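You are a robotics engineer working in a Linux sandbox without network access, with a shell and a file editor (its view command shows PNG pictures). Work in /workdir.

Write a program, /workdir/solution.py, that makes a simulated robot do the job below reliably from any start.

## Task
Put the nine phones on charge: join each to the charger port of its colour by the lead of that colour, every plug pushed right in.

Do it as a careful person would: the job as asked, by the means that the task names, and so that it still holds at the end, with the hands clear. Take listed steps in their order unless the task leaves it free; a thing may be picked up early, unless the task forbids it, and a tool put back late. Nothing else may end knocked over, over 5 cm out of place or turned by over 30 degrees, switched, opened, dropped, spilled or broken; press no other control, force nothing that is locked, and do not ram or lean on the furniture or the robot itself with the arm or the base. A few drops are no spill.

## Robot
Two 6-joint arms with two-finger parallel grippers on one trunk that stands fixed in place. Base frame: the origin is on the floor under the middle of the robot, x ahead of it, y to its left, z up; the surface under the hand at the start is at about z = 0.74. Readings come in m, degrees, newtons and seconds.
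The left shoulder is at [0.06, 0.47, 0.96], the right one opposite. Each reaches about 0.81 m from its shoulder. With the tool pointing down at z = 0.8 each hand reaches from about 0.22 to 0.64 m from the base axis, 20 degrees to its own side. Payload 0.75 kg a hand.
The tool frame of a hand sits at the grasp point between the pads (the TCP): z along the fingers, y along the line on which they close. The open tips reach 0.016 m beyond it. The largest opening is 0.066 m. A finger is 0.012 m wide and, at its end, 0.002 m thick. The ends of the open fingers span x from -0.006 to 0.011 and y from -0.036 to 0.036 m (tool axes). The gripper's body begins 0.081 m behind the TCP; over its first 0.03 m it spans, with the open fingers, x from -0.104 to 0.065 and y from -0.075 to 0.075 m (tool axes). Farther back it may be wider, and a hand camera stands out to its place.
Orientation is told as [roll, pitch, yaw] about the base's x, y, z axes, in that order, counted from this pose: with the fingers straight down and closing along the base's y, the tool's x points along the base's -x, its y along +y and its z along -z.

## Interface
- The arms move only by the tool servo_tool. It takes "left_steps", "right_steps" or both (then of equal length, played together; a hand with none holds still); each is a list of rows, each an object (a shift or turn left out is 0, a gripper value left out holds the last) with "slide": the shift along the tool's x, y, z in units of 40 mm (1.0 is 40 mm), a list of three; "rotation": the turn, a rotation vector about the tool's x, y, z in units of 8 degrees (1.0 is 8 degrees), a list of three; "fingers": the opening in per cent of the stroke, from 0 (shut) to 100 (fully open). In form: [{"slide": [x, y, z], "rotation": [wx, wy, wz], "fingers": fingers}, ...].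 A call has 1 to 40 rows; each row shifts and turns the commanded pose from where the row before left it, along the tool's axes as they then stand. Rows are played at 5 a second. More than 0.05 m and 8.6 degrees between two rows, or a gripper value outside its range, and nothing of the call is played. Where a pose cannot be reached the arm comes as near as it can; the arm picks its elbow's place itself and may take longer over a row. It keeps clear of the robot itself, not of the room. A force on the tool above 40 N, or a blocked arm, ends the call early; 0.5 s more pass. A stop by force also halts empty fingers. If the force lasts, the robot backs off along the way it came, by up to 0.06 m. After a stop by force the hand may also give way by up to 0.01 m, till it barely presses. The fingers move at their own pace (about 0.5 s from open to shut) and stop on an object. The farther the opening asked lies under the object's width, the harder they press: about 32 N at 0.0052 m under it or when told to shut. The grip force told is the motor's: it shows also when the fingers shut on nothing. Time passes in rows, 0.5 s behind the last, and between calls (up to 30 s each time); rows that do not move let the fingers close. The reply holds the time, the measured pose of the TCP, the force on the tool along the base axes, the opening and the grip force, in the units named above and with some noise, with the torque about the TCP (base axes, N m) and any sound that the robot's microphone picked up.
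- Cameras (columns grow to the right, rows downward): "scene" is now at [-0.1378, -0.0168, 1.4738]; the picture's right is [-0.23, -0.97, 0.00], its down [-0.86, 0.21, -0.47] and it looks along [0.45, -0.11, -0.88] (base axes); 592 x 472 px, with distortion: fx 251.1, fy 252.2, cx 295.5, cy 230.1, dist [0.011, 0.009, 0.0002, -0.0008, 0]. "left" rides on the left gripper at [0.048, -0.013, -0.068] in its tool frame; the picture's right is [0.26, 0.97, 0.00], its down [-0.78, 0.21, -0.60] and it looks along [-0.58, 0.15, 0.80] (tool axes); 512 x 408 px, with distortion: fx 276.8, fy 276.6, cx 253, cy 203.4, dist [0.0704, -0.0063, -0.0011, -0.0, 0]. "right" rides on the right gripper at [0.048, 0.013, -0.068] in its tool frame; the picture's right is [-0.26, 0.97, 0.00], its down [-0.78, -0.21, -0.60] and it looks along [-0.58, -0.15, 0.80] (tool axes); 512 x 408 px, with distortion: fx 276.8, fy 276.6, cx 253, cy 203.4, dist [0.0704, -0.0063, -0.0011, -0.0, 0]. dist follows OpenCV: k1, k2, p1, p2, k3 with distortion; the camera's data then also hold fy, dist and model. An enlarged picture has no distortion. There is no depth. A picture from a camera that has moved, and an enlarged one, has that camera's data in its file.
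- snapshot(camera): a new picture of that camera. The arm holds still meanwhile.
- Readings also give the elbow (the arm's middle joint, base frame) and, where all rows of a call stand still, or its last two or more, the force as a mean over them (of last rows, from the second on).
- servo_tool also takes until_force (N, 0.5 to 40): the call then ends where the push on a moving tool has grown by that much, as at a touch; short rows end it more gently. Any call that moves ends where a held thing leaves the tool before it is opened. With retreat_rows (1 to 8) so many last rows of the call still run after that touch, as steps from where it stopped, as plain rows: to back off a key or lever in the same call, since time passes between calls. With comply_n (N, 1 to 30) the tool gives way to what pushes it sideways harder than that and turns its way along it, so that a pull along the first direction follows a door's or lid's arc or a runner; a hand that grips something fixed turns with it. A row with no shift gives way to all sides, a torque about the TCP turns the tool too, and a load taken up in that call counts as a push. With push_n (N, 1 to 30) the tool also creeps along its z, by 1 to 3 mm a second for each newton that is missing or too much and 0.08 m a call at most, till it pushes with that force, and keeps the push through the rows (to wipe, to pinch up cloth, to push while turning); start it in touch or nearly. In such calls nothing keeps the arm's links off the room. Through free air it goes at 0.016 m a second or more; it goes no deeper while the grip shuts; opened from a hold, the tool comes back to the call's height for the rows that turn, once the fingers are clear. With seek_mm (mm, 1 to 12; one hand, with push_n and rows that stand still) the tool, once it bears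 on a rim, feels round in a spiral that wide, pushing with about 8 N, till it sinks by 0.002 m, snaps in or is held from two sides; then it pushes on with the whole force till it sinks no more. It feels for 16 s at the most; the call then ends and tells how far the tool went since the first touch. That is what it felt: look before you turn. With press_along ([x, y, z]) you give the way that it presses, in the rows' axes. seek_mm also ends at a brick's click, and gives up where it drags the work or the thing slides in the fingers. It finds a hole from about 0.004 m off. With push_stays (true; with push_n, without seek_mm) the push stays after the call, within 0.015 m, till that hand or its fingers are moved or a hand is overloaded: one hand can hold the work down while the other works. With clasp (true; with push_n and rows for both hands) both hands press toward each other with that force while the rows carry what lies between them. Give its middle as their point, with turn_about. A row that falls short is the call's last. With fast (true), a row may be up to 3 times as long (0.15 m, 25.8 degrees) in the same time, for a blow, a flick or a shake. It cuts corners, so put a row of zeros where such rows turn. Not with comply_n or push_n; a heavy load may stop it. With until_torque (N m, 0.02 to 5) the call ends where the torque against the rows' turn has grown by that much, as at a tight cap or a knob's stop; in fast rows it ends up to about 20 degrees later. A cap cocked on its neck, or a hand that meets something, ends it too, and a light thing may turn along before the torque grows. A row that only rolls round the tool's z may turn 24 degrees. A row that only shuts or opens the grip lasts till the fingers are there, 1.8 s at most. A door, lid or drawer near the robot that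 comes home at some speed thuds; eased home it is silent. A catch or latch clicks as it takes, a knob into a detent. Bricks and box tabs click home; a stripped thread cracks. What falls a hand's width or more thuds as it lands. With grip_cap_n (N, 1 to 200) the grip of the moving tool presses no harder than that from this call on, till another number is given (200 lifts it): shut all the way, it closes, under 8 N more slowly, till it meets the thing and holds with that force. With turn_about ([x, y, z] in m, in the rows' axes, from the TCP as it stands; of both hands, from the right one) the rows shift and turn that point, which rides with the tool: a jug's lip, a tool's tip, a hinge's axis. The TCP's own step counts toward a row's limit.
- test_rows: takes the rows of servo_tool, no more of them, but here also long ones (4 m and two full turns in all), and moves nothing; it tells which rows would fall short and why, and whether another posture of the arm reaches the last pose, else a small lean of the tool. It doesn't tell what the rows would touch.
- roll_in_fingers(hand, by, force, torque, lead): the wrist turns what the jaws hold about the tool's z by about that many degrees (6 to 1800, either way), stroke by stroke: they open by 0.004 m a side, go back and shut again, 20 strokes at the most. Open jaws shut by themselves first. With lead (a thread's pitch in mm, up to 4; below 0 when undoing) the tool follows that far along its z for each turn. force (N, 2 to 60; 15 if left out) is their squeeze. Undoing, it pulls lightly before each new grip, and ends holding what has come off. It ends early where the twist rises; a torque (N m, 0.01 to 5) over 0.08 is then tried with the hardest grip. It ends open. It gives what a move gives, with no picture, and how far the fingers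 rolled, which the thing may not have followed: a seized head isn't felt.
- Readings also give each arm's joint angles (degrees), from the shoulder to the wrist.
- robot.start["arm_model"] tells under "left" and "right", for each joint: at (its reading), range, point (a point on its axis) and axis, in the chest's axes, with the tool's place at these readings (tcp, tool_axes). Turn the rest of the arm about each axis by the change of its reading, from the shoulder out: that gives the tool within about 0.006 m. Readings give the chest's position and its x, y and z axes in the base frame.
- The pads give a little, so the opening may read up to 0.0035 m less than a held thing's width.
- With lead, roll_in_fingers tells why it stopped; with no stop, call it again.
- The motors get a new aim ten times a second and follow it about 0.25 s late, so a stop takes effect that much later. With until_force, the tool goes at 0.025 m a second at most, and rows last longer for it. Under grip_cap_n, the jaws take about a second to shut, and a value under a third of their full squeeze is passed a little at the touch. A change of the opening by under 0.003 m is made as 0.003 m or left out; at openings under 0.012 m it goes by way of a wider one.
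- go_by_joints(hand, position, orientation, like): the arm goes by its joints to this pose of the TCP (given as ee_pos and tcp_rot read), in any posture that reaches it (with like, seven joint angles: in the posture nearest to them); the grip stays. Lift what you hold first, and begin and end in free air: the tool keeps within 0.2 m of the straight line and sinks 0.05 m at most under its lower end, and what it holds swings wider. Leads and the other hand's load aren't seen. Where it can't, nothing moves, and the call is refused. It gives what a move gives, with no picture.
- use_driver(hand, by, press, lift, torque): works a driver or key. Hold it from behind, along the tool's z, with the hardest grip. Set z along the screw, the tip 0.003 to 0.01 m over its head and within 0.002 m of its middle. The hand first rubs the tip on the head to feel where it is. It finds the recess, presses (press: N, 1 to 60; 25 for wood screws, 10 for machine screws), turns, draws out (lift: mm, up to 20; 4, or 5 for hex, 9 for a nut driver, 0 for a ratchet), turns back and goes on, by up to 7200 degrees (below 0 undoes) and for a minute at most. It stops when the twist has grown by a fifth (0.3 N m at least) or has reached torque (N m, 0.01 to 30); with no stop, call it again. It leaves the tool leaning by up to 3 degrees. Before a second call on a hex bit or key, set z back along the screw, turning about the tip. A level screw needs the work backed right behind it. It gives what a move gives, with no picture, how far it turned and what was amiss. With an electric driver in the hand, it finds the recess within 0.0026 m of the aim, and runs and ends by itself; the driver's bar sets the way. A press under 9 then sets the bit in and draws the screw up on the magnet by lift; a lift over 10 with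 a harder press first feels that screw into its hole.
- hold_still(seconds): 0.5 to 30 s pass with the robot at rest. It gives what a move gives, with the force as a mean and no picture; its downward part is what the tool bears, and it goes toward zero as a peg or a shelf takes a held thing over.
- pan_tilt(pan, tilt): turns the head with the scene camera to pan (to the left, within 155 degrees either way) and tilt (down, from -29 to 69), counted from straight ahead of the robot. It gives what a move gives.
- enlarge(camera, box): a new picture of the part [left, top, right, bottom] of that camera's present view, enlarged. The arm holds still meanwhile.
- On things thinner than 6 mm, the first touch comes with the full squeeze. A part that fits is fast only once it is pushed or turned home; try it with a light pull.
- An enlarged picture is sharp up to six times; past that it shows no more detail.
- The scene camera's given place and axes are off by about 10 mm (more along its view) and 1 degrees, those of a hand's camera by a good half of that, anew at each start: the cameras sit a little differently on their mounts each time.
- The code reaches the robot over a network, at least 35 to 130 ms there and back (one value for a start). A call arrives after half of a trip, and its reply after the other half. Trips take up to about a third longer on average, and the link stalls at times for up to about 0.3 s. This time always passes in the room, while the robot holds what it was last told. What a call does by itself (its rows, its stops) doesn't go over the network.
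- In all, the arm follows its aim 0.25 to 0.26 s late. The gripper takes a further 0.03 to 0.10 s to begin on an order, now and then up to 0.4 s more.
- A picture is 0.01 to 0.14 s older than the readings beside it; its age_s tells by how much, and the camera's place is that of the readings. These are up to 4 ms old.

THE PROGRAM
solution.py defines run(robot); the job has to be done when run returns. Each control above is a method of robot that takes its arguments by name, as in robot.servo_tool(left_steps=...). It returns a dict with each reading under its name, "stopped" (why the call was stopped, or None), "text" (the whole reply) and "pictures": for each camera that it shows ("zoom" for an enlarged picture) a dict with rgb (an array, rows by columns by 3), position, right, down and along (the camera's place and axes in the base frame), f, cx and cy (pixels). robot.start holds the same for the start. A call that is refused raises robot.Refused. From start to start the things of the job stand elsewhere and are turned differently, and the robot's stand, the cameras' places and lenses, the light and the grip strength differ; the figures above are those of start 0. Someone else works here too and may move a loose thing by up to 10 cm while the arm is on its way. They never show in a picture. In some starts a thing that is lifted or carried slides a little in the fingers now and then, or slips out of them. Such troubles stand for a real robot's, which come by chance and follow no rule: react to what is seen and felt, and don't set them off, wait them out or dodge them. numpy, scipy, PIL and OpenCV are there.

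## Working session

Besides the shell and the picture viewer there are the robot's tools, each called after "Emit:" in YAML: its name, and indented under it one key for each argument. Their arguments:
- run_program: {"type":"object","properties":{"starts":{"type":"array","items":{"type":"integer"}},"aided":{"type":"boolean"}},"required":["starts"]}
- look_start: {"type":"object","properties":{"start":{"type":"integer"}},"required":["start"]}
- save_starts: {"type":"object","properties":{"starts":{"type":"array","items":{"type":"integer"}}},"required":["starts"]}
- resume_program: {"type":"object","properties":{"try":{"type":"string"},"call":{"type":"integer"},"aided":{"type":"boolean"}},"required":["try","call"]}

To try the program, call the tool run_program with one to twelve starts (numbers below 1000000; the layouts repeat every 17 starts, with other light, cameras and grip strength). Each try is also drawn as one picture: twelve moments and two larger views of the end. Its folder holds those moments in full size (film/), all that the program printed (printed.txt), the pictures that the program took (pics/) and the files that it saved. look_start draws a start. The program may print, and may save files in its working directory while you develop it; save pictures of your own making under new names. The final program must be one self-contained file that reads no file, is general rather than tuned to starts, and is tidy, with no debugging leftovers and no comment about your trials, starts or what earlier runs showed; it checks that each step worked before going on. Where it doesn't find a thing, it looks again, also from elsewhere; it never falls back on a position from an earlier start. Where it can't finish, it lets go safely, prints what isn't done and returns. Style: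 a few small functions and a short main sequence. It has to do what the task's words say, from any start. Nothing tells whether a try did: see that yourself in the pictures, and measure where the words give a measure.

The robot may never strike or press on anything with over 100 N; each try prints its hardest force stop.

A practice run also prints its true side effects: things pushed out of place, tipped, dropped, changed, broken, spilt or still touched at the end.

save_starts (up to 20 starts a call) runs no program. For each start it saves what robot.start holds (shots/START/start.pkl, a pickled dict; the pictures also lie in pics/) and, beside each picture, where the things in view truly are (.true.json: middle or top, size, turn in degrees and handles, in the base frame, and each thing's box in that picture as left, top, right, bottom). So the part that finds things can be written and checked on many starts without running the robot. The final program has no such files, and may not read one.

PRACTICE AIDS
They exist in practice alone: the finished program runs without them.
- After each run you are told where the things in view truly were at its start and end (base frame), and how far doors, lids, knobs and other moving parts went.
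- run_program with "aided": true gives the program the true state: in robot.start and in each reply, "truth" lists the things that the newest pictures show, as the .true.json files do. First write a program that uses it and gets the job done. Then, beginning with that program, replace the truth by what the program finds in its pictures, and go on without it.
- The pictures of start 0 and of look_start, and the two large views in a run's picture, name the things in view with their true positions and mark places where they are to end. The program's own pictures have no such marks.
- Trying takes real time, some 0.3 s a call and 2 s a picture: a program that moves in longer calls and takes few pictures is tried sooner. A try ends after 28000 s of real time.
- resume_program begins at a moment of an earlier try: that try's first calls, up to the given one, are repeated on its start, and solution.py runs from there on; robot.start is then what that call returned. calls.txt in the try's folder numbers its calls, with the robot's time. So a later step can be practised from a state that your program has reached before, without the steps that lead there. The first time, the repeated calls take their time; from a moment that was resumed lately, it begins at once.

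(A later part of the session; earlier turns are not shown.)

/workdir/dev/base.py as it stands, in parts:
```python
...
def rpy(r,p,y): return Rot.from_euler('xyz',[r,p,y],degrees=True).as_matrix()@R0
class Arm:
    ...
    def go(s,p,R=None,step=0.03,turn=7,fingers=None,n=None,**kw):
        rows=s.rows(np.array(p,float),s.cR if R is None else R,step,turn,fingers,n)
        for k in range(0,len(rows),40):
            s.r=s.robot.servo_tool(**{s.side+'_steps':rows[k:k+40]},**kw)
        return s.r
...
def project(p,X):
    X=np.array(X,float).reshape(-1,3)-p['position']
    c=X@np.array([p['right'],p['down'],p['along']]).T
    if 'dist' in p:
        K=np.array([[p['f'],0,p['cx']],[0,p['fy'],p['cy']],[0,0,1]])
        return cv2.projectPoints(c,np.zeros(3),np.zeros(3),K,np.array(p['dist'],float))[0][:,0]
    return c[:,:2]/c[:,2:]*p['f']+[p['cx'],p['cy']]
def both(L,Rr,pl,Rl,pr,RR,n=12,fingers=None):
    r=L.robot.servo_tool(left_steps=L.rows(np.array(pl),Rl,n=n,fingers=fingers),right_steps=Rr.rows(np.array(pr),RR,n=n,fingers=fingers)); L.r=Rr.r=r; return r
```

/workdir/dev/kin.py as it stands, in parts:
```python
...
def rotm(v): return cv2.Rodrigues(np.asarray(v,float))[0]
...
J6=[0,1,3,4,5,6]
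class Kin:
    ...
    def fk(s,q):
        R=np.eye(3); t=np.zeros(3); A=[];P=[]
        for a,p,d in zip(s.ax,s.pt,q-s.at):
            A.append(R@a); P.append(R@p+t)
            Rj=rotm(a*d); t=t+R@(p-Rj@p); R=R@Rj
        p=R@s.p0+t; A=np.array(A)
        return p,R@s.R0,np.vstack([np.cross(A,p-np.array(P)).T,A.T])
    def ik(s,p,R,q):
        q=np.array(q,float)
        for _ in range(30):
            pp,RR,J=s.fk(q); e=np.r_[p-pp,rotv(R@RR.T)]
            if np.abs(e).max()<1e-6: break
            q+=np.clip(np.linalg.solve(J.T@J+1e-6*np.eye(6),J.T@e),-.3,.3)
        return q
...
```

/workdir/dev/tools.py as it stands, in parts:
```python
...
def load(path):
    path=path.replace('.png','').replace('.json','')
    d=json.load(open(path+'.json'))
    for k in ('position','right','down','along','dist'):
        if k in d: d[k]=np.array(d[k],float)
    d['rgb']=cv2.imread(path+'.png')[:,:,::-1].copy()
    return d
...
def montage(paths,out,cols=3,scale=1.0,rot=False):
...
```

```bash
cd /workdir; cat dev/tools.py dev/ortho.py dev/track0.py; cat dev/e6.py
```

```text
import json, numpy as np, cv2
def load(path):
    path=path.replace('.png','').replace('.json','')
    d=json.load(open(path+'.json'))
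    for k in ('position','right','down','along','dist'):
        if k in d: d[k]=np.array(d[k],float)
    d['rgb']=cv2.imread(path+'.png')[:,:,::-1].copy()
    return d
def ray(p,uv):
    uv=np.array(uv,float).reshape(-1,2)
    if 'dist' in p:
        K=np.array([[p['f'],0,p['cx']],[0,p['fy'],p['cy']],[0,0,1]])
        n=cv2.undistortPoints(uv[:,None],K,p['dist'])[:,0]
    else: n=(uv-[p['cx'],p['cy']])/p['f']
    return n[:,:1]*p['right']+n[:,1:]*p['down']+p['along']
def onz(p,uv,z):
    r=ray(p,uv); return p['position']+r*((z-p['position'][2])/r[:,2:])
def onx(p,uv,x):
    r=ray(p,uv); return p['position']+r*((x-p['position'][0])/r[:,:1])
def montage(paths,out,cols=3,scale=1.0,rot=False):
    ims=[]
    for q in paths:
        im=cv2.imread(q) if isinstance(q,str) else q
        if rot: im=im[::-1,::-1].copy()
        if scale!=1: im=cv2.resize(im,None,fx=scale,fy=scale,interpolation=cv2.INTER_AREA)
        if isinstance(q,str): cv2.putText(im,q.split('/')[-1][:-4],(3,12),0,0.4,(0,255,255),1)
        ims.append(im)
    H=max(i.shape[0] for i in ims); W=max(i.shape[1] for i in ims)
    rows=(len(ims)+cols-1)//cols
    M=np.zeros((rows*H,cols*W,3),np.uint8)
    for k,im in enumerate(ims):
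        M[k//cols*H:k//cols*H+im.shape[0],k%cols*W:k%cols*W+im.shape[1]]=im
    cv2.imwrite(out,M)
import sys; sys.path.insert(0,'/workdir/dev')
from tools import *
def rundir(s): return f'/workdir/runs/005_start{s}' if s<9 else f'/workdir/runs/006_start{s}'
def ortho(pics,z=0.744,res=0.001,x=(0.8,0.2),y=(0.65,-0.65)):
    xs=np.arange(x[0],x[1],-res); ys=np.arange(y[0],y[1],-res)
    X,Y=np.meshgrid(xs,ys,indexing='ij'); P=np.stack([X,Y,np.full_like(X,z)],-1)
    out=np.zeros(X.shape+(3,),np.uint8); best=np.full(X.shape,0.0)
    for p in pics:
        c=(P-p['position'])@np.array([p['right'],p['down'],p['along']]).T
        u=(c[...,0]/c[...,2]*p['f']+p['cx']).astype('f4'); v=(c[...,1]/c[...,2]*p['f']+p['cy']).astype('f4')
        h,w=p['rgb'].shape[:2]; m=np.minimum(np.minimum(u,w-1-u),np.minimum(v,h-1-v))
        im=cv2.remap(p['rgb'],u,v,cv2.INTER_LINEAR); k=m>best; out[k]=im[k]; best[k]=m[k]
    return out
if __name__=='__main__':
    ims=[]
    for s in range(17):
        o=ortho([load(f'{rundir(s)}/pics/00{k}_zoom') for k in (4,5,6)])[:,:,::-1].copy()
        cv2.putText(o,str(s),(5,35),0,1.2,(0,0,255),2); cv2.imwrite(f'/workdir/tmp/o{s}.png',o); ims.append(o)
    montage(ims[:8],'/workdir/tmp/a.png',2,0.6); montage(ims[8:],'/workdir/tmp/b.png',2,0.6)
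from sfm import *
from scipy.ndimage import map_coordinates
OFF=[(0,0),(.041,.034),(.0815,.0715)]
def centre(k,t): o=OFF[0 if t==0 else 1+k%2]; return np.array([o[0],(4-k)*.043,o[1]])
def pose(v): T=np.eye(4); T[:3,:3]=rotm(v[3:]); T[:3,3]=v[:3]; return T
def findport(p,T,k,t,rng):
    h=np.array([(6.95,3.18),(5.09,2.15)][t]); res=.2; n=int((rng+9)/res); a=np.arange(-n,n+1)*res/1000
    X=centre(k,t)+a[None,:,None]*[0,1,0]+a[:,None,None]*[0,0,1]; uv=proj(p,T,X).astype('f4')
    im=cv2.remap(p['rgb'],uv[...,0],uv[...,1],cv2.INTER_LINEAR).astype('f4').min(2)
    w,v=(h/res).round().astype(int); H=cv2.blur(im,(2*w-3,3)); V=cv2.blur(im,(3,2*v-3)); I=cv2.blur(im,(2*w-7,2*v-7))
    s=np.min([np.roll(H,v,0),np.roll(H,-v,0),np.roll(V,w,1),np.roll(V,-w,1)],0)-I
    m=int(9/res); s=s[m:-m,m:-m]; j=np.unravel_index(s.argmax(),s.shape)
    return s[j],X[j[0]+m,j[1]+m]
def track(p,T,rng=12):
    obs=[]
    for k in range(9):
        for t in (0,1):
            uv=proj(p,T,centre(k,t))
            if 10<uv[0]<500 and 10<uv[1]<400:
                s,X=findport(p,T,k,t,rng)
                if s>25: obs.append((k,t,X))
    mn=p['rgb'].astype('f4').min(2); E=[]
    for k,t,c in obs:
        h=np.array([(6.6,2.82),(4.73,1.8)][t])/1000
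        for ax,sg in ((1,1),(1,-1),(2,1),(2,-1)):
          for o in (-.4,.4):
            n=np.eye(3)[ax]*sg; a=np.eye(3)[3-ax]*h[2-ax]; ts=np.linspace(-.0007,.0007,29)
            uv=proj(p,T,c+n*h[ax-1]+ts[:,None,None]*n+(o+np.linspace(-.35,.35,9))[None,:,None]*a)
            g=np.gradient(map_coordinates(mn,[uv[...,1],uv[...,0]],order=1).mean(1)); g=np.maximum(g-g.max()/2,0); d=g@ts/g.sum()
            m=c+n*(h[ax-1]+d)+o*a; a0,a1=proj(p,T,np.array([m,m+a*.1])); nn=(a1-a0)[::-1]*[1,-1]
            E.append((centre(k,t)+n*h[ax-1]+o*a,a0,nn/np.linalg.norm(nn)))
    X,m,n=map(np.array,zip(*E))
    f=lambda d: np.r_[((proj(p,T@pose(d),X)-m)*n).sum(1),d/[.05,.05,.05,.2,.2,.2]]
    d=gauss_newton(f,np.zeros(6),100,3); d=gauss_newton(f,d,1,4)
    return T@pose(d),len(obs),np.median(np.abs(f(d)))
if __name__=='__main__':
    np.set_printoptions(precision=2,suppress=True,linewidth=200)
    d=pickle.load(open('/workdir/runs/011_start34/log.pkl','rb')); K=Kin(d['model']['left'],np.array([0,0,.96]))
    S=np.eye(4); S[:3,3]=[0.478,-0.071,0.76]; W0=None; A=[];B=[];A2=[];B2=[]
    for e in d['log']:
        r=e['r']; q=np.radians(r['left_joint angles'])[J6]; pr=np.array(r['left_ee_pos'])
        qm=K.ik(pr,rpy(*r['left_tcp_rot']),q); qc=K.ik(e['cp'],e['cR'],q); J=K.fk(qm)[2]
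        A.append(-np.linalg.pinv(J[:3].T)*(qc-qm)); B.append(r['left_contact_force']); A2.append(-np.linalg.inv(J.T)*(qc-qm)); B2.append(np.r_[r['left_contact_force'],r['left_moment']])
        if e['tag']=='push': print('push',(pr-e['cp'])*1000,np.degrees(qc-qm),r['left_contact_force'],r['left_moment']); continue
        p=dec(e['pics'][0]); Tr=camT(p); T,n,err=track(p,np.linalg.inv(S)@Tr)
        S=Tr@np.linalg.inv(T); tip=(T@np.linalg.inv(Tr)@np.r_[pr,1])[:3]
        print(e['tag'],'err',(pr-e['cp'])*1000,'q',np.degrees(qc-qm),'read-true',(pr-tip-[.478,-.071,.76])*1000,np.degrees(rotv(S[:3,:3])),n,round(err,2))
    for a,b in ((A,B),(A2,B2)):
        a=np.vstack(a); b=np.concatenate(b); k=np.linalg.lstsq(a,b,rcond=None)[0]; print(k,np.std(a@k-b))
def run(robot):
    log=[]
    try: main(robot,log)
    finally: pickle.dump(dict(log=log,model=robot.start['arm_model']),open('log.pkl','wb'))
def main(robot,log):
    L=Arm(robot,'left'); Rr=Arm(robot,'right')
    K=Kin(robot.start['arm_model']['left'],np.array([0,0,0.96]))
    both(L,Rr,[0.32,0.47,1.08],rpy(0,-30,0),[0.32,-0.47,1.08],rpy(0,-30,0),n=14)
    def rec(A,tag,boxes=([160,110,380,290],)):
        pics=[robot.enlarge(camera=A.side,box=b)['pictures']['zoom'] for b in boxes]
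        for p in pics: p['rgb']=cv2.imencode('.png',p['rgb'])[1]
        log.append(dict(tag=tag,side=A.side,cp=A.cp.copy(),cR=A.cR.copy(),r={k:v for k,v in A.r.items() if k not in('pictures','text')},pics=pics))
    def play(qs,**kw):
        rows=[]
        for q in qs:
            p,R,_=K.fk(q); rows+=L.rows(p,R,n=1)
        L.r=robot.servo_tool(left_steps=rows,**kw)
    L.go([0.42,0.06,0.80],rpy(0,-30,0))
    q=K.ik(L.cp,L.cR,np.radians(L.r['left_joint angles'])[J6])
    band=np.radians([.34,.7,-.55,.45,-.33,.55]); print(np.linalg.norm(K.fk(q)[2][:3]@band))
    rng=np.random.default_rng(0)
    base=L.cp.copy()
    moves=[base+rng.uniform(-1,1,3)*0.004 for _ in range(5)]
    for name,amps,hold in (('plain',[0]*6,1),('d1',np.linspace(1.5,0.7,10),1),('d2',np.linspace(2.5,0.8,10),1),('s1',np.linspace(1.6,0.7,8),2),('s2',np.linspace(2.0,0.7,8),2)):
        for p in moves:
            qd=K.ik(p,rpy(0,-30,0),q)
            play([qd]+[qd+a*band*(-1)**k for k,a in enumerate(amps) for _ in range(hold)]+[qd]); rec(L,name)
        L.r=robot.hold_still(seconds=2); rec(L,name+'hold')
    # stiffness: press the shut fingers on the charger's face
    L.go([0.44,0.08,0.775],rpy(0,-30,0),fingers=0); rec(L,'push',())
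    for k in range(14):
        L.go(L.cp+[0.004,0,0]); L.r=robot.hold_still(seconds=0.5); rec(L,'push',([0,0,300,240],))
        if L.force[0]<-22: break
    L.go([0.42,0.08,0.80])
    pickle.dump(dict(log=log,model=robot.start['arm_model']),open('log.pkl','wb'))
```

View /workdir/tmp/o0.png

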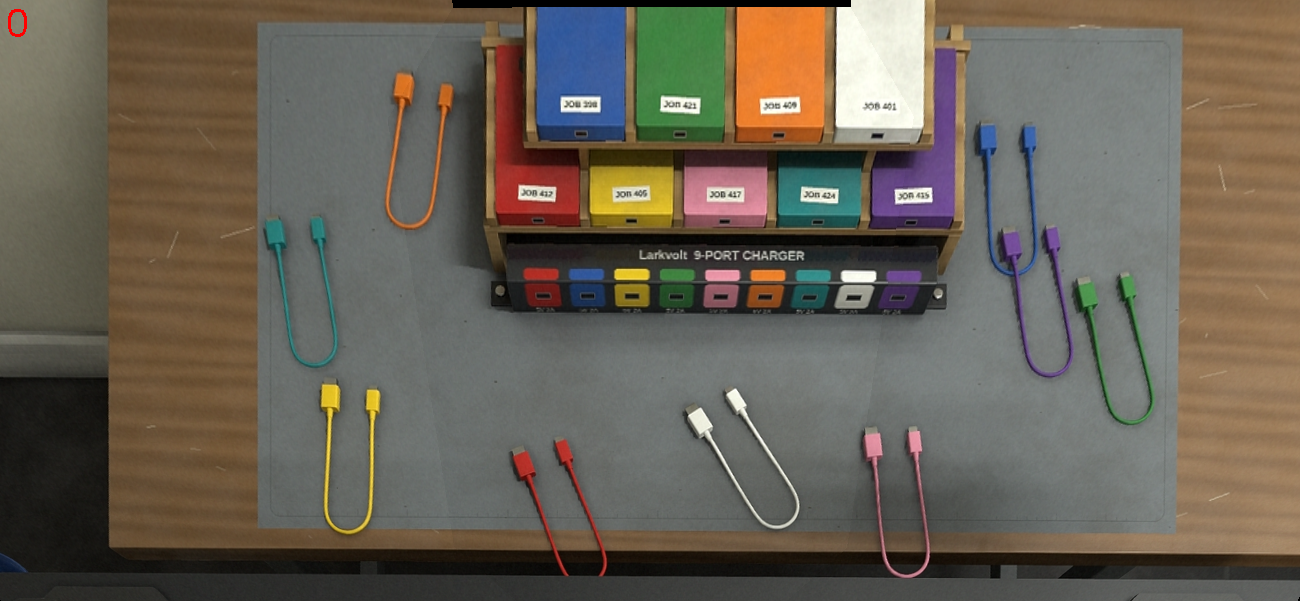

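```bash
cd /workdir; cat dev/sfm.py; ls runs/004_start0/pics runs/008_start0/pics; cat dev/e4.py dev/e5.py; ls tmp
```

```text
import sys; sys.path.insert(0,'/workdir/dev')
from base import *; from kin import *; from tools import montage
from scipy.optimize import least_squares
def dec(p):
    p=dict(p); p['rgb']=cv2.imdecode(p['rgb'],1); return p
def camT(p):
    T=np.eye(4); u,_,vt=np.linalg.svd(np.array([p['right'],p['down'],p['along']]).T); T[:3,:3]=u@vt; T[:3,3]=p['position']; return T
def proj(p,T,X):
    c=(X-T[:3,3])@T[:3,:3]; return c[...,:2]/c[...,2:]*p['f']+[p['cx'],p['cy']]
def rims(p):
    im=p['rgb'].astype('f4'); g=cv2.GaussianBlur(im.max(2),(0,0),0.8); mn=cv2.GaussianBlur(im.min(2),(0,0),0.6); out=[]
    for th in (35,45,55,65,80):
        cs,_=cv2.findContours((mn<th).astype('u1'),cv2.RETR_LIST,cv2.CHAIN_APPROX_NONE)
        for c in cs:
            a=cv2.contourArea(c,True)
            if not 150<abs(a)<8000: continue
            q=cv2.approxPolyDP(c,0.035*cv2.arcLength(c,True),True)[:,0].astype(float)
            if len(q)!=4 or abs(cv2.contourArea(q.astype('f4')))<0.85*abs(a): continue
            m=q.mean(0)
            if g[int(m[1]),int(m[0])]>70 or q.min()<8 or q[:,0].max()>503 or q[:,1].max()>im.shape[0]-9: continue
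            if any(np.linalg.norm(m-o.mean(0))<6 for o in out): continue
            out.append(q)
    return out
if __name__=='__main__':
    d=pickle.load(open('/workdir/runs/007_start0/log.pkl','rb'))
    rays=[]
    for n,e in enumerate([e for e in d['log'] if e['tag']=='sfm']):
        for p in map(dec,e['pics'][1:]):
            T=camT(p)
            for q in rims(p):
                r=T[:3,:3]@np.r_[(q.mean(0)-[p['cx'],p['cy']])/p['f'],1]
                X=T[:3,3]+r*(0.492-T[0,3])/r[0]; X2=T[:3,3]+r*(0.52-T[0,3])/r[0]
                size=max(np.linalg.norm(q-np.roll(q,1,0),axis=1))/p['f']*(0.492-T[0,3])/r[0]
                if n in (0,1,2,3,5,6,8): print(n,e['side'],T[:3,3],X,X2[1:],round(size*1000,1))
runs/004_start0/pics:
000_left.json
000_left.png
000_right.json
000_right.png
000_scene.json
000_scene.png
004_left.json
004_left.png
006_left.json
006_left.png
008_left.json
008_left.png
009_zoom.json
009_zoom.png
011_left.json
011_left.png
012_zoom.json
012_zoom.png
013_zoom.json
013_zoom.png
016_zoom.json
016_zoom.png
017_right.json
017_right.png
019_zoom.json
019_zoom.png
020_right.json
020_right.png
022_zoom.json
022_zoom.png
023_right.json
023_right.png
026_zoom.json
026_zoom.png
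027_right.json
027_right.png
028_left.json
028_left.png
029_zoom.json
029_zoom.png
031_zoom.json
031_zoom.png
032_right.json
032_right.png
033_left.json
033_left.png
034_zoom.json
034_zoom.png

runs/008_start0/pics:
034_zoom.json
034_zoom.png
037_zoom.json
037_zoom.png
040_zoom.json
040_zoom.png
043_zoom.json
043_zoom.png
045_zoom.json
045_zoom.png
046_left.json
046_left.png
047_zoom.json
047_zoom.png
def run(robot):
    L=Arm(robot,'left'); Rr=Arm(robot,'right'); log=[]
    both(L,Rr,[0.32,0.47,1.08],rpy(0,-30,0),[0.32,-0.47,1.08],rpy(0,-30,0),n=14)
    def rec(A,tag,boxes=(),snap=True):
        pics=[]
        if snap: pics.append(robot.snapshot(camera=A.side)['pictures'][A.side])
        for b in boxes: pics.append(robot.enlarge(camera=A.side,box=b)['pictures']['zoom'])
        for p in pics: p['rgb']=cv2.imencode('.png',p['rgb'])[1]
        log.append(dict(tag=tag,side=A.side,cp=A.cp.copy(),cR=A.cR.copy(),r={k:v for k,v in A.r.items() if k not in('pictures','text')},pics=pics))
    for f in (100,70,45,20):
        both(L,Rr,L.cp,L.cR,Rr.cp,Rr.cR,n=3,fingers=f)
        for A in (L,Rr): rec(A,'fingers',[[130,100,390,308]])
    both(L,Rr,L.cp,L.cR,Rr.cp,Rr.cR,n=3,fingers=100)
    tiles=[[0,0,190,150],[160,0,350,150],[320,0,510,150],[160,110,380,290]]
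    for A,sg,ys in ((L,1,(0.10,-0.02)),(Rr,-1,(-0.22,-0.12,-0.02))):
        for y in ys:
            A.go([0.40,y,0.90],rpy(0,-45,0)); rec(A,'sfm',tiles)
            A.go([0.44,y,0.83],rpy(0,-40,0)); rec(A,'sfm',tiles)
            A.go([0.44,y,0.785],rpy(0,-30,0)); rec(A,'sfm',tiles)
        A.go([0.42,0.08 if sg>0 else -0.1,0.80],rpy(0,-30,0))
        if sg>0:
            rec(A,'step',[[160,110,380,290]],False)
            for ax in (2,1,0):
                for d in [2]*6+[-2]*10+[2]*4:
                    p=A.cp.copy(); p[ax]+=d/1000; A.go(p); rec(A,'step',[[160,110,380,290]],False)
            for k in range(3):
                A.r=robot.hold_still(seconds=3); rec(A,'hold',[[160,110,380,290]],False)
        A.go([0.32,0.47*sg,1.0])
    pickle.dump(dict(log=log,model=robot.start['arm_model']),open('log.pkl','wb'))
def brief(r): return ' | '.join(l for l in r['text'].split('\n') if not l.startswith(('right','chest','head','left_elbow','left joints','left_joint')))
def run(robot):
    L=Arm(robot,'left'); out=open('log.txt','w')
    def rep(tag,r):
        print(tag,brief(r),[(t['centre'],t['yaw'],t['tilt']) for t in r.get('truth',[]) if t['name']=='red large plug'],file=out,flush=True)
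    box=[170,100,340,236]
    rep('test',robot.test_rows(left_steps=[{'slide':[0,0,0.1]}]))
    L.r=robot.go_by_joints(hand='left',position=[0.441,0.1065,0.769],orientation=[0,-30,0]); rep('gbj',L.r)
    L.cp=np.array([0.441,0.1065,0.769]); L.cR=rpy(0,-30,0)
    robot.enlarge(camera='left',box=box)
    rep('touch',L.go(L.cp+[0.012,0,0],step=0.002,until_force=8))
    robot.enlarge(camera='left',box=box)
    along=(L.cR.T@[1,0,0]).tolist()
    r=robot.servo_tool(left_steps=[{}]*5,push_n=20,seek_mm=4,press_along=along); rep('seek',r)
    robot.enlarge(camera='left',box=box)
    rep('hold',robot.hold_still(seconds=1))
    r=robot.servo_tool(left_steps=[{'fingers':45}]*3); rep('open',r)
    robot.enlarge(camera='left',box=box)
    L.r=r; L.cp=L.pos
    rep('up',L.go(L.cp+[-0.02,0,0.05]))
    robot.enlarge(camera='left',box=[170,0,340,136])
    robot.snapshot(camera='left')
    robot.enlarge(camera='scene', box=[150,120,320,260])
a.png
b.png
o0.png
o1.png
o10.png
o11.png
o12.png
o13.png
o14.png
o15.png
o16.png
o2.png
o3.png
o4.png
o5.png
o6.png
o7.png
o8.png
o9.png
views.pkl
```

```bash
cd /workdir; python -c "
import sys; sys.path.insert(0,'dev')
from tools import *
import glob
ps=['runs/004_start0/pics/%s.png'%k for k in ('008_left','009_zoom','012_zoom','013_zoom','016_zoom','029_zoom')]+['runs/008_start0/pics/%s.png'%k for k in ('034_zoom','043_zoom','046_left')]
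montage(ps,'tmp/a.png',3,1.0,rot=True)
"; cat dev/e3.py; cat runs/008_start0/log.txt | cut -c1-900
```

```text
def run(robot):
    import os
    t0=time.time(); print(t0,os.cpu_count())
    L=Arm(robot,'left'); Rr=Arm(robot,'right')
    both(L,Rr,[0.32,0.47,1.08],rpy(0,-30,0),[0.32,-0.47,1.08],rpy(0,-30,0),n=14)
    robot.pan_tilt(pan=0,tilt=50)
    p=robot.snapshot(camera='scene')['pictures']['scene']
    for y0,y1 in ((0.2,0.65),(-0.22,0.22),(-0.65,-0.2)):
        uv=project(p,[[x,y,0.74] for x in (0.2,0.8) for y in (y0,y1)])
        box=np.r_[uv.min(0),uv.max(0)].round().astype(int).tolist(); print(box)
        r=robot.enlarge(camera='scene',box=box); print(r['text'])
    for f in (100,60,25):
        robot.servo_tool(left_steps=[{'fingers':f}]*2,right_steps=[{'fingers':f}]*2)
        for s in ('left','right'):
            r=robot.snapshot(camera=s); print(s,r[s+'_width'],r[s+'_ee_pos'],r[s+'_tcp_rot'])
    print(time.time()-t0)
test every row is in reach [([0.447, 0.096, 0.769], -92.0, 91)]
gbj time: 19.0 | left_ee_pos: [0.4376, 0.1065, 0.7645] | left_tcp_rot: [0.5, -29.7, -0.2] | left_contact_force: [0.4, -0.6, 2.0] | left_moment: [0.04, 0.05, 0.01] | left_width: 0.0149 | left_gripper_force: 32.2 [([0.448, 0.101, 0.752], -92.0, 90)]
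touch time: 20.8 | left_ee_pos: [0.4404, 0.1116, 0.7606] | left_tcp_rot: [1.1, -29.2, -0.4] | left_contact_force: [0.0, 1.3, 1.5] | left_moment: [0.0, -0.05, -0.07] | left_width: 0.0149 | left_gripper_force: 32.3 | stopped in row 5 (left hand): the force on the tool changed by as much as was asked; the commanded pose now lies on the row's line, as far along as the tool got [([0.451, 0.106, 0.748], -92.0, 90)]
seek time: 39.1 | left_ee_pos: [0.4518, 0.1085, 0.7634] | left_tcp_rot: [2.2, -26.2, -2.0] | left_contact_force: [-23.1, 10.3, 4.9] | left_mean force: [-14.57, 1.15, -0.6] | left_moment: [-0.01, 0.39, 0.25] | left_width: 0.0149 | left_gripper_force: 31.7 | the left tool went since the first touch: [0.0015, 0.002, 0.0025] [([0.461, 0.104, 0.751], -90.0, 86)]
hold time: 40.9 | left_ee_pos: [0.4516, 0.108, 0.7634] | left_tcp_rot: [2.2, -26.3, -2.2] | left_contact_force: [-22.9, 10.7, 4.9] | left_mean force: [-22.43, 10.06, 4.97] | left_moment: [0.12, 0.38, 0.29] | left_width: 0.0149 | left_gripper_force: 31.9 [([0.461, 0.104, 0.751], -90.0, 86)]
open time: 42.3 | left_ee_pos: [0.4709, 0.1125, 0.7697] | left_tcp_rot: [0.9, -28.2, -1.1] | left_contact_force: [-7.8, 1.2, 1.2] | left_mean force: [-9.07, 2.64, 1.82] | left_moment: [-0.11, 0.14, 0.12] | left_width: 0.03 | left_gripper_force: 0.8 [([0.459, 0.104, 0.744], -106.0, 90)]
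up time: 43.5 | left_ee_pos: [0.466, 0.1203, 0.8175] | left_tcp_rot: [0.9, -29.1, -0.2] | left_contact_force: [6.3, -6.7, -3.8] | left_moment: [-0.07, -0.03, 0.0] | left_width: 0.0297 | left_gripper_force: 0.1 [([0.459, 0.104, 0.744], -106.0, 90)]
```

View /workdir/tmp/a.png

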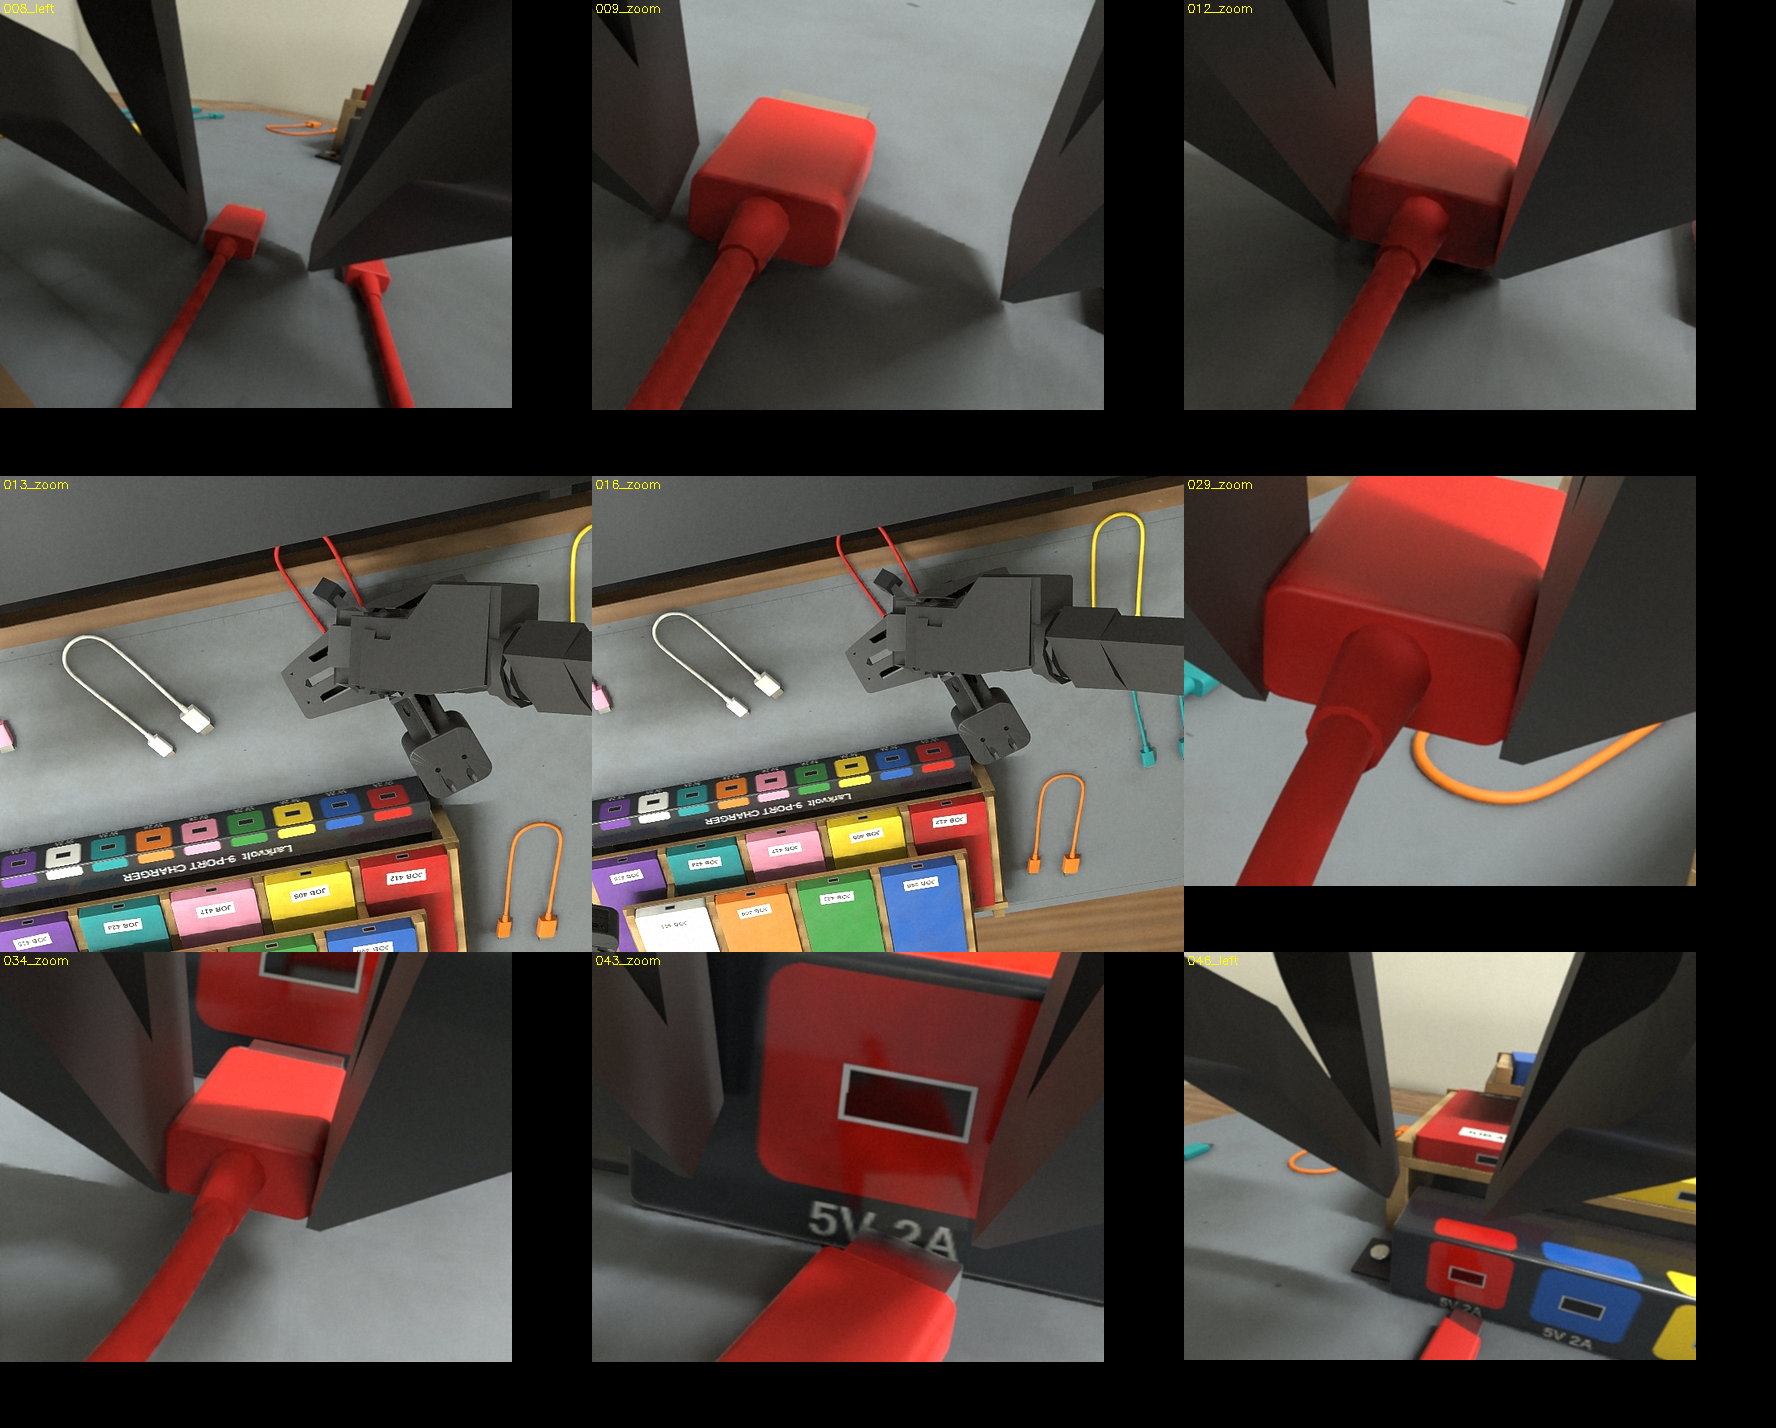

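```bash
cd /workdir; cat > dev/a1.py <<'E'
from sfm import *
np.set_printoptions(precision=2,suppress=True,linewidth=200)
d=pickle.load(open('/workdir/runs/011_start34/log.pkl','rb')); K=Kin(d['model']['left'],np.array([0,0,.96]))
D=[];T=[]
for e in d['log']:
    r=e['r']; q=np.radians(r['left_joint angles'])[J6]; pr=np.array(r['left_ee_pos'])
    qm=K.ik(pr,rpy(*r['left_tcp_rot']),q); qc=K.ik(e['cp'],e['cR'],q); J=K.fk(qm)[2]
    tau=-J.T@np.r_[r['left_contact_force'],r['left_moment']]
    D.append(qc-qm);T.append(tau)
    if e['tag'] in('push','plain'): print(e['tag'],np.degrees(qc-qm),tau, (pr-e['cp'])*1000)
D=np.array(D);T=np.array(T)
for j in range(6):
    c=np.polyfit(D[:,j],T[:,j],1); print(j,c,np.std(np.polyval(c,D[:,j])-T[:,j]))
print(J)
print(d['model']['left'])
E
cd dev; python a1.py; python -c "
import json
t=json.load(open('/workdir/shots/0/pics/000_scene.true.json'))
print(str(t)[:1200])"
```

```text
plain [ 0.43  0.67 -0.3  -0.38 -0.3   0.46] [ 0.85  0.09 -1.97 -0.15 -1.43  0.01] [2.2  3.54 4.27]
plain [ 0.36 -0.89  0.42 -0.31 -0.25  0.6 ] [-0.99 -0.46  2.34  0.21  1.73  0.04] [ 1.87  2.99 -6.6 ]
plain [-0.05 -0.06 -0.11 -0.23 -0.43  0.22] [ 0.31 -0.54 -1.53 -0.24 -0.87 -0.06] [-1.45  1.76 -1.45]
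plain [-0.14  0.33  0.14 -0.43 -0.45  0.39] [ 0.65  0.18 -1.48 -0.2  -1.16 -0.05] [-1.08 -0.93  3.18]
plain [ 0.32  0.47 -0.08 -0.24 -0.3   0.18] [ 0.68 -0.05 -2.15 -0.28 -1.41 -0.07] [2.14 2.33 3.66]
push [-0.04  0.25  1.02 -0.59 -0.51  0.33] [ 0.42  1.51  0.87  0.15 -0.03 -0.11] [ 2.6 -4.5  6.8]
push [-0.14  0.06  0.3  -0.27 -0.3   0.31] [ 0.32  0.16 -2.09 -0.33 -1.36 -0.05] [-0.4 -1.7  1.7]
push [-0.25 -0.03  0.53 -0.37 -0.41  0.27] [ 0.47 -0.12 -2.39 -0.37 -1.45 -0.06] [-0.7 -3.   1.9]
push [-0.16  0.13  0.24 -0.29 -0.27  0.23] [ 0.49 -0.65 -2.53 -0.39 -1.42 -0.06] [-0.6 -1.8  2.1]
push [-0.12  0.19  0.21 -0.32 -0.22  0.21] [ 0.55 -0.31 -2.31 -0.33 -1.36 -0.05] [-0.4 -1.7  2.5]
push [-0.1   0.07  0.4  -0.51 -0.34  0.49] [ 0.63 -0.05 -2.26 -0.26 -1.43 -0.03] [-0.2 -1.9  2.1]
push [-0.02 -0.06  0.59 -0.57 -0.35  0.63] [ 0.63 -0.42 -2.48 -0.33 -1.49 -0.05] [ 0.7 -1.9  1.8]
push [-0.07 -0.09  0.69 -0.59 -0.43  0.62] [ 0.8   0.33 -2.1  -0.19 -1.53 -0.03] [ 0.5 -2.4  1.9]
push [-0.22  0.09  0.35 -0.59 -0.45  0.52] [-0.07  0.11 -2.54 -0.44 -1.57 -0.03] [-1.4 -2.2  1.9]
push [-0.58  0.09  0.27 -1.   -0.81  0.56] [-0.68  0.33 -3.9  -0.75 -2.45 -0.03] [-5.3 -3.5  0.9]
push [-1.    0.15 -0.01 -1.03 -0.94  0.39] [-0.96  0.56 -4.52 -0.9  -2.88 -0.03] [-9.3 -5.  -0.1]
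push [-1.35  0.21 -0.18 -1.41 -1.22  0.51] [-1.22  0.44 -5.25 -1.07 -3.32 -0.04] [-13.2  -6.2  -1. ]
push [-1.71  0.33 -0.45 -1.62 -1.42  0.56] [-1.83  0.67 -5.97 -1.34 -3.82 -0.07] [-17.1  -7.5  -1.5]
push [-2.08  0.39 -0.63 -1.79 -1.74  0.57] [-2.83  0.52 -7.01 -1.69 -4.38 -0.07] [-20.9  -8.7  -2.3]
0 [57.14  0.05] 0.5065762674982779
1 [40.31 -0.07] 0.42069851323713997
2 [204.26  -2.06] 1.6739014548210795
3 [50.69  0.13] 0.17284025565230857
4 [157.87   0.15] 0.655083884461608
5 [ 1.67 -0.01] 0.061206433597499346
[[-0.4  -0.12 -0.21 -0.12 -0.05  0.  ]
 [-0.41  0.15  0.27 -0.04  0.19  0.  ]
 [-0.   -0.57 -0.31 -0.06 -0.02  0.  ]
 [ 0.    0.78  0.78 -0.51  0.85 -0.47]
 [ 0.    0.62  0.62  0.65  0.28 -0.01]
 [-1.    0.   -0.    0.56  0.46  0.88]]
{'at': [54.83, 30.6, 0.0, 64.86, 0.09, 85.95, 54.54], 'range': [[-175.0, 175.0], [-104.0, 70.0], [0.0, 0.0], [2.0, 178.0], [-175.0, 175.0], [-105.0, 126.0], [-175.0, 175.0]], 'point': [[0.06, 0.47, -0.048], [0.06, 0.47, 0.0], [0.06, 0.47, 0.0], [0.1775, 0.3033, 0.2279], [0.2922, 0.1405, 0.2089], [0.3495, 0.0592, 0.1994], [0.3479, 0.0612, 0.0947]], 'axis': [[0.0, 0.0, -1.0], [0.8174, 0.5761, 0.0], [0.0, 0.0, 0.0], [0.8174, 0.5761, 0.0], [-0.5735, 0.8137, 0.095], [0.8173, 0.5762, -0.0016], [0.0154, -0.0191, 0.9997]], 'slides': [False, False, False, False, False, False, False], 'tcp': [0.3465, 0.063, -0.0003], 'tool_axes': [[-0.9999, 0.004, 0.0147], [0.0043, 0.9998, 0.0191], [-0.0146, 0.0191, -0.9997]]}
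{'time_s': 0.0, 'things': [{'name': 'red charging lead', 'centre': [0.26, 0.075, 0.742], 'corners': [[0.213, 0.074, 0.741], [0.225, 0.044, 0.741], [0.324, 0.077, 0.743], [0.309, 0.116, 0.744]], 'top_z': 0.744, 'box': [224, 217, 250, 246]}, {'name': 'red large plug', 'centre': [0.326, 0.123, 0.744], 'size': [0.016, 0.008, 0.039], 'yaw': -69.0, 'tilt': 90, 'foot_top_z': [0.74, 0.748], 'box': [217, 215, 225, 224]}, {'name': 'red small plug', 'centre': [0.34, 0.083, 0.743], 'size': [0.012, 0.007, 0.034], 'yaw': -69.0, 'tilt': 90, 'foot_top_z': [0.74, 0.746], 'box': [230, 210, 236, 217]}, {'name': 'blue charging lead', 'centre': [0.573, -0.361, 0.742], 'corners': [[0.527, -0.348, 0.742], [0.529, -0.381, 0.742], [0.635, -0.378, 0.743], [0.632, -0.336, 0.744]], 'top_z': 0.744, 'box': [327, 131, 346, 153]}, {'name': 'blue large plug', 'centre': [0.65, -0.334, 0.744], 'size': [0.016, 0.008, 0.039], 'yaw': -86.0, 'tilt': 90, 'foot_top_z': [0.74, 0.748], 'box': [323, 126, 328, 133]}, {'name': 'blue small plug', 'centre': [0.651, -0.376, 0.743], 'size': [0.012, 0.007, 0.034], 'yaw': -86.0, 'tilt': 90, 'foot_top_z': [0.74, 0.746]}, {'name': 'yellow charging lead', 'centre': [0.312, 0.298, 0.742
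```

```bash
cd /workdir; cat runs/008_start0/pics/034_zoom.json; echo; cat runs/008_start0/calls.txt | cut -c1-150 | tail -22; ls runs/008_start0; python - <<'E'
import json,glob,collections
c=collections.Counter()
for f in glob.glob('/workdir/shots/*/pics/000_scene.true.json'):
    for t in json.load(open(f))['things']:
        if 'size' in t: c[(t['name'].split(' ',1)[1],tuple(t['size']),tuple(t.get('foot_top_z',[])))]+=1
print(c)
t=json.load(open('/workdir/shots/0/pics/000_scene.true.json'))
for k in t['things']:
    if 'plug' in k['name']: print(k['name'],k['centre'],k['yaw'])
E
```

```text
{"position": [0.3619, 0.0927, 0.7992], "right": [-0.2235, 0.9673, -0.12], "down": [0.3784, 0.1996, 0.9039], "along": [0.8983, 0.1566, -0.4106], "f": 839.8, "cx": 250.0, "cy": 310.5, "age_s": 0.037}
20 13.9 s enlarge
21 14.0 s snapshot
22 15.2 s servo_tool
23 15.4 s enlarge
24 15.5 s snapshot
25 15.6 s snapshot
26 15.8 s enlarge
27 18.0 s servo_tool
28 18.1 s test_rows
29 19.0 s go_by_joints
30 19.1 s enlarge
31 20.8 s servo_tool
32 20.9 s enlarge
33 39.1 s servo_tool
34 39.2 s enlarge
35 40.9 s hold_still
36 42.3 s servo_tool
37 42.4 s enlarge
38 43.5 s servo_tool
39 43.6 s enlarge
40 43.7 s snapshot
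41 43.8 s enlarge
calls.txt
film
film.png
log.txt
pics
printed.txt
solution.py
Counter({('large plug', (0.016, 0.008, 0.039), (0.74, 0.748)): 87, ('small plug', (0.012, 0.007, 0.034), (0.74, 0.746)): 73, ('small plug', (0.012, 0.007, 0.034), (0.74, 0.747)): 7, ('small plug', (0.012, 0.007, 0.034), (0.74, 0.748)): 2, ('large plug', (0.016, 0.008, 0.039), (0.74, 0.749)): 1})
red large plug [0.326, 0.123, 0.744] -69.0
red small plug [0.34, 0.083, 0.743] -69.0
blue large plug [0.65, -0.334, 0.744] -86.0
blue small plug [0.651, -0.376, 0.743] -86.0
yellow large plug [0.392, 0.316, 0.744] -92.0
yellow small plug [0.388, 0.274, 0.743] -92.0
green large plug [0.497, -0.435, 0.744] -76.0
green small plug [0.505, -0.476, 0.743] -76.0
pink large plug [0.347, -0.224, 0.744] -82.0
pink small plug [0.351, -0.265, 0.743] -82.0
```

```bash
cd /workdir; cat > dev/e7.py <<'E'
def run(robot):
    log=[]
    try: main(robot,log)
    finally: pickle.dump(dict(log=log,model=robot.start['arm_model']),open('log.pkl','wb'))
def main(robot,log):
    L=Arm(robot,'left'); Rr=Arm(robot,'right')
    both(L,Rr,[0.32,0.47,1.08],rpy(0,-30,0),[0.32,-0.47,1.08],rpy(0,-30,0),n=14)
    Ks={s:Kin(robot.start['arm_model'][s],np.array([0,0,0.96])) for s in ('left','right')}
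    def meas(A): return Ks[A.side].ik(A.pos,A.R,np.radians(A.r[A.side+'_joint angles'])[J6])
    def play(A,qs,tag,goal):
        rows=[]; q0=meas(A)
        for q in qs:
            p,R,_=Ks[A.side].fk(q); rows+=A.rows(p,R,n=1)
        A.r=robot.servo_tool(**{A.side+'_steps':rows})
        log.append(dict(tag=tag,side=A.side,qs=np.array(qs),q0=q0,q=meas(A),goal=goal,t=A.r['time'],F=A.force,M=A.r[A.side+'_moment']))
    def look(A,X,pitch,yaw,dist,half=0.03):
        R=rpy(0,pitch,yaw); sg=1 if A.side=='left' else -1
        cam=np.array([0.048,-0.013*sg,-0.068]); d=-cam/np.linalg.norm(cam)
        A.go(np.array(X)-R@(cam+d*dist),R)
        p=robot.snapshot(camera=A.side)['pictures'][A.side]
        u=project(p,X)[0]; w=half/dist*277
        robot.enlarge(camera=A.side,box=[int(u[0]-w),int(u[1]-w*.8),int(u[0]+w),int(u[1]+w*.8)])
    for X in ([0.392,0.316,0.744],[0.388,0.274,0.743]):
        for pitch,yaw in ((30,0),(0,0),(-25,0),(-25,-80),(-25,60)):
            look(L,X,pitch,yaw,0.135 if pitch>-20 else 0.16)
    rng=np.random.default_rng(0)
    for A,base in ((L,[0.42,0.06,0.80]),(L,[0.50,0.16,0.86]),(Rr,[0.42,-0.2,0.80])):
        K=Ks[A.side]
        A.go(base,rpy(0,-30,0))
        hi=np.radians([.34,.55,.5,.4,.33,.55]); lo=-np.radians([.34,1.1,.6,.5,.33,.55])
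        for mode in (0,1):
            for trial in range(5):
                p=np.array(base)+rng.uniform(-1,1,3)*0.003; R=rotm(np.radians(rng.uniform(-1,1,3)))@rpy(0,-30,0)
                for step in range(3):
                    goal=K.ik(p+[0.003*step,0,0],R,meas(A))
                    for it in range(4 if step==0 else 1):
                        q=meas(A); dq=goal-q; mid=(hi+lo)/2
                        mv=np.abs(dq)>np.radians([.01,.01,.015,.04,.03,.15])
                        peak=np.where(mv,goal+np.where(dq>0,hi,lo),q+mid)
                        play(A,[peak] if mode==0 else [peak]*3+[goal+mid],(mode,trial,step,it),goal)
                        q1=meas(A); b=peak-q1
                        moved=(q1-q)*np.sign(dq)>np.radians(.03)
                        new=np.where(moved,b,b+0*dq)
                        hi=np.where(mv&(dq>0),hi+.7*(new-hi),hi); lo=np.where(mv&(dq<0),lo+.7*(new-lo),lo)
                A.r=robot.hold_still(seconds=2); log.append(dict(tag='hold',side=A.side,q=meas(A),goal=goal,t=A.r['time']))
        if base[1]>0.1: A.go([0.32,0.47,1.0])
E
cat dev/base.py dev/kin.py dev/e7.py > solution.py
```

```text
(no output)
```

Emit:
run_program:
  starts: [0,17]

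```text
start 0: the program crashed; ended at 36 s after 34 calls; force stops 0; side effects: none; picture: runs/012_start0/film.png
truly, at the start (base frame, m): red charging lead middle [0.26, 0.075, 0.742]; red large plug middle [0.326, 0.123, 0.744], turned -69.0 degrees; red small plug middle [0.34, 0.083, 0.743], turned -69.0 degrees; blue charging lead middle [0.573, -0.361, 0.742]; blue large plug middle [0.65, -0.334, 0.744], turned -86.0 degrees; blue small plug middle [0.651, -0.376, 0.743], turned -86.0 degrees; yellow charging lead middle [0.312, 0.298, 0.742]; yellow large plug middle [0.392, 0.316, 0.744], turned -92.0 degrees; yellow small plug middle [0.388, 0.274, 0.743], turned -92.0 degrees; green charging lead middle [0.425, -0.475, 0.742]; green large plug middle [0.497, -0.435, 0.744], turned -76.0 degrees; green small plug middle [0.505, -0.476, 0.743], turned -76.0 degrees; pink charging lead middle [0.272, -0.255, 0.742]; pink large plug middle [0.347, -0.224, 0.744], turned -82.0 degrees; pink small plug middle [0.351, -0.265, 0.743], turned -82.0 degrees; orange charging lead middle [0.614, 0.234, 0.742]
truly, at the end (base frame, m): red charging lead middle [0.26, 0.075, 0.742]; red large plug middle [0.326, 0.123, 0.744], turned -69.0 degrees; red small plug middle [0.34, 0.083, 0.743], turned -69.0 degrees; blue charging lead middle [0.573, -0.361, 0.742]; blue large plug middle [0.65, -0.334, 0.744], turned -86.0 degrees; blue small plug middle [0.651, -0.376, 0.743], turned -86.0 degrees; yellow charging lead middle [0.312, 0.298, 0.742]; yellow large plug middle [0.392, 0.316, 0.744], turned -92.0 degrees; yellow small plug middle [0.388, 0.274, 0.743], turned -92.0 degrees; green charging lead middle [0.425, -0.475, 0.742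]; green large plug middle [0.497, -0.435, 0.744], turned -76.0 degrees; green small plug middle [0.505, -0.476, 0.743], turned -76.0 degrees; pink charging lead middle [0.272, -0.255, 0.742]; pink large plug middle [0.347, -0.224, 0.744], turned -82.0 degrees; pink small plug middle [0.351, -0.265, 0.743], turned -82.0 degrees; orange charging lead middle [0.614, 0.234, 0.742]
Traceback (most recent call last):
  File "solution.py", line 75, in run
    try: main(robot,log)
         ~~~~^^^^^^^^^^^
  File "solution.py", line 112, in main
    play(A,[peak] if mode==0 else [peak]*3+[goal+mid],(mode,trial,step,it),goal)
    ~~~~^^^^^^^^^^^^^^^^^^^^^^^^^^^^^^^^^^^^^^^^^^^^^^^^^^^^^^^^^^^^^^^^^^^^^^^^
  File "solution.py", line 86, in play
    A.r=robot.servo_tool(**{A.side+'_steps':rows})
        ~~~~~~~~~~~~~~~~^^^^^^^^^^^^^^^^^^^^^^^^^^
Refused: row 1 steps farther than a row can; nothing moved

start 17: the program crashed; ended at 34 s after 34 calls; force stops 0; side effects: none; picture: runs/012_start17/film.png
truly, at the start (base frame, m): red charging lead middle [0.26, 0.075, 0.742]; red large plug middle [0.326, 0.123, 0.744], turned -69.0 degrees; red small plug middle [0.34, 0.083, 0.743], turned -69.0 degrees; blue charging lead middle [0.572, -0.361, 0.742]; blue large plug middle [0.65, -0.335, 0.744], turned -86.0 degrees; blue small plug middle [0.651, -0.377, 0.743], turned -86.0 degrees; yellow charging lead middle [0.312, 0.298, 0.742]; yellow large plug middle [0.392, 0.316, 0.744], turned -93.0 degrees; yellow small plug middle [0.388, 0.274, 0.743], turned -92.0 degrees; green charging lead middle [0.425, -0.475, 0.742]; green large plug middle [0.497, -0.435, 0.744], turned -76.0 degrees; green small plug middle [0.505, -0.476, 0.743],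 turned -76.0 degrees; pink charging lead middle [0.272, -0.255, 0.742]; pink large plug middle [0.347, -0.224, 0.744], turned -82.0 degrees; pink small plug middle [0.351, -0.266, 0.743], turned -82.0 degrees; orange charging lead middle [0.615, 0.234, 0.742]
truly, at the end (base frame, m): red charging lead middle [0.26, 0.075, 0.742]; red large plug middle [0.326, 0.123, 0.744], turned -69.0 degrees; red small plug middle [0.34, 0.083, 0.743], turned -69.0 degrees; blue charging lead middle [0.572, -0.361, 0.742]; blue large plug middle [0.65, -0.335, 0.744], turned -86.0 degrees; blue small plug middle [0.651, -0.377, 0.743], turned -86.0 degrees; yellow charging lead middle [0.312, 0.298, 0.742]; yellow large plug middle [0.392, 0.316, 0.744], turned -93.0 degrees; yellow small plug middle [0.388, 0.274, 0.743], turned -92.0 degrees; green charging lead middle [0.425, -0.475, 0.742]; green large plug middle [0.497, -0.435, 0.744], turned -76.0 degrees; green small plug middle [0.505, -0.476, 0.743], turned -76.0 degrees; pink charging lead middle [0.272, -0.255, 0.742]; pink large plug middle [0.347, -0.224, 0.744], turned -82.0 degrees; pink small plug middle [0.351, -0.266, 0.743], turned -82.0 degrees; orange charging lead middle [0.615, 0.234, 0.742]
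Traceback (most recent call last):
  File "solution.py", line 75, in run
    try: main(robot,log)
         ~~~~^^^^^^^^^^^
  File "solution.py", line 112, in main
    play(A,[peak] if mode==0 else [peak]*3+[goal+mid],(mode,trial,step,it),goal)
    ~~~~^^^^^^^^^^^^^^^^^^^^^^^^^^^^^^^^^^^^^^^^^^^^^^^^^^^^^^^^^^^^^^^^^^^^^^^^
  File "solution.py", line 86, in play
    A.r=robot.servo_tool(**{A.side+'_steps':rows})
        ~~~~~~~~~~~~~~~~^^^^^^^^^^^^^^^^^^^^^^^^^^
Refused: row 1 steps farther than a row can; nothing moved
```

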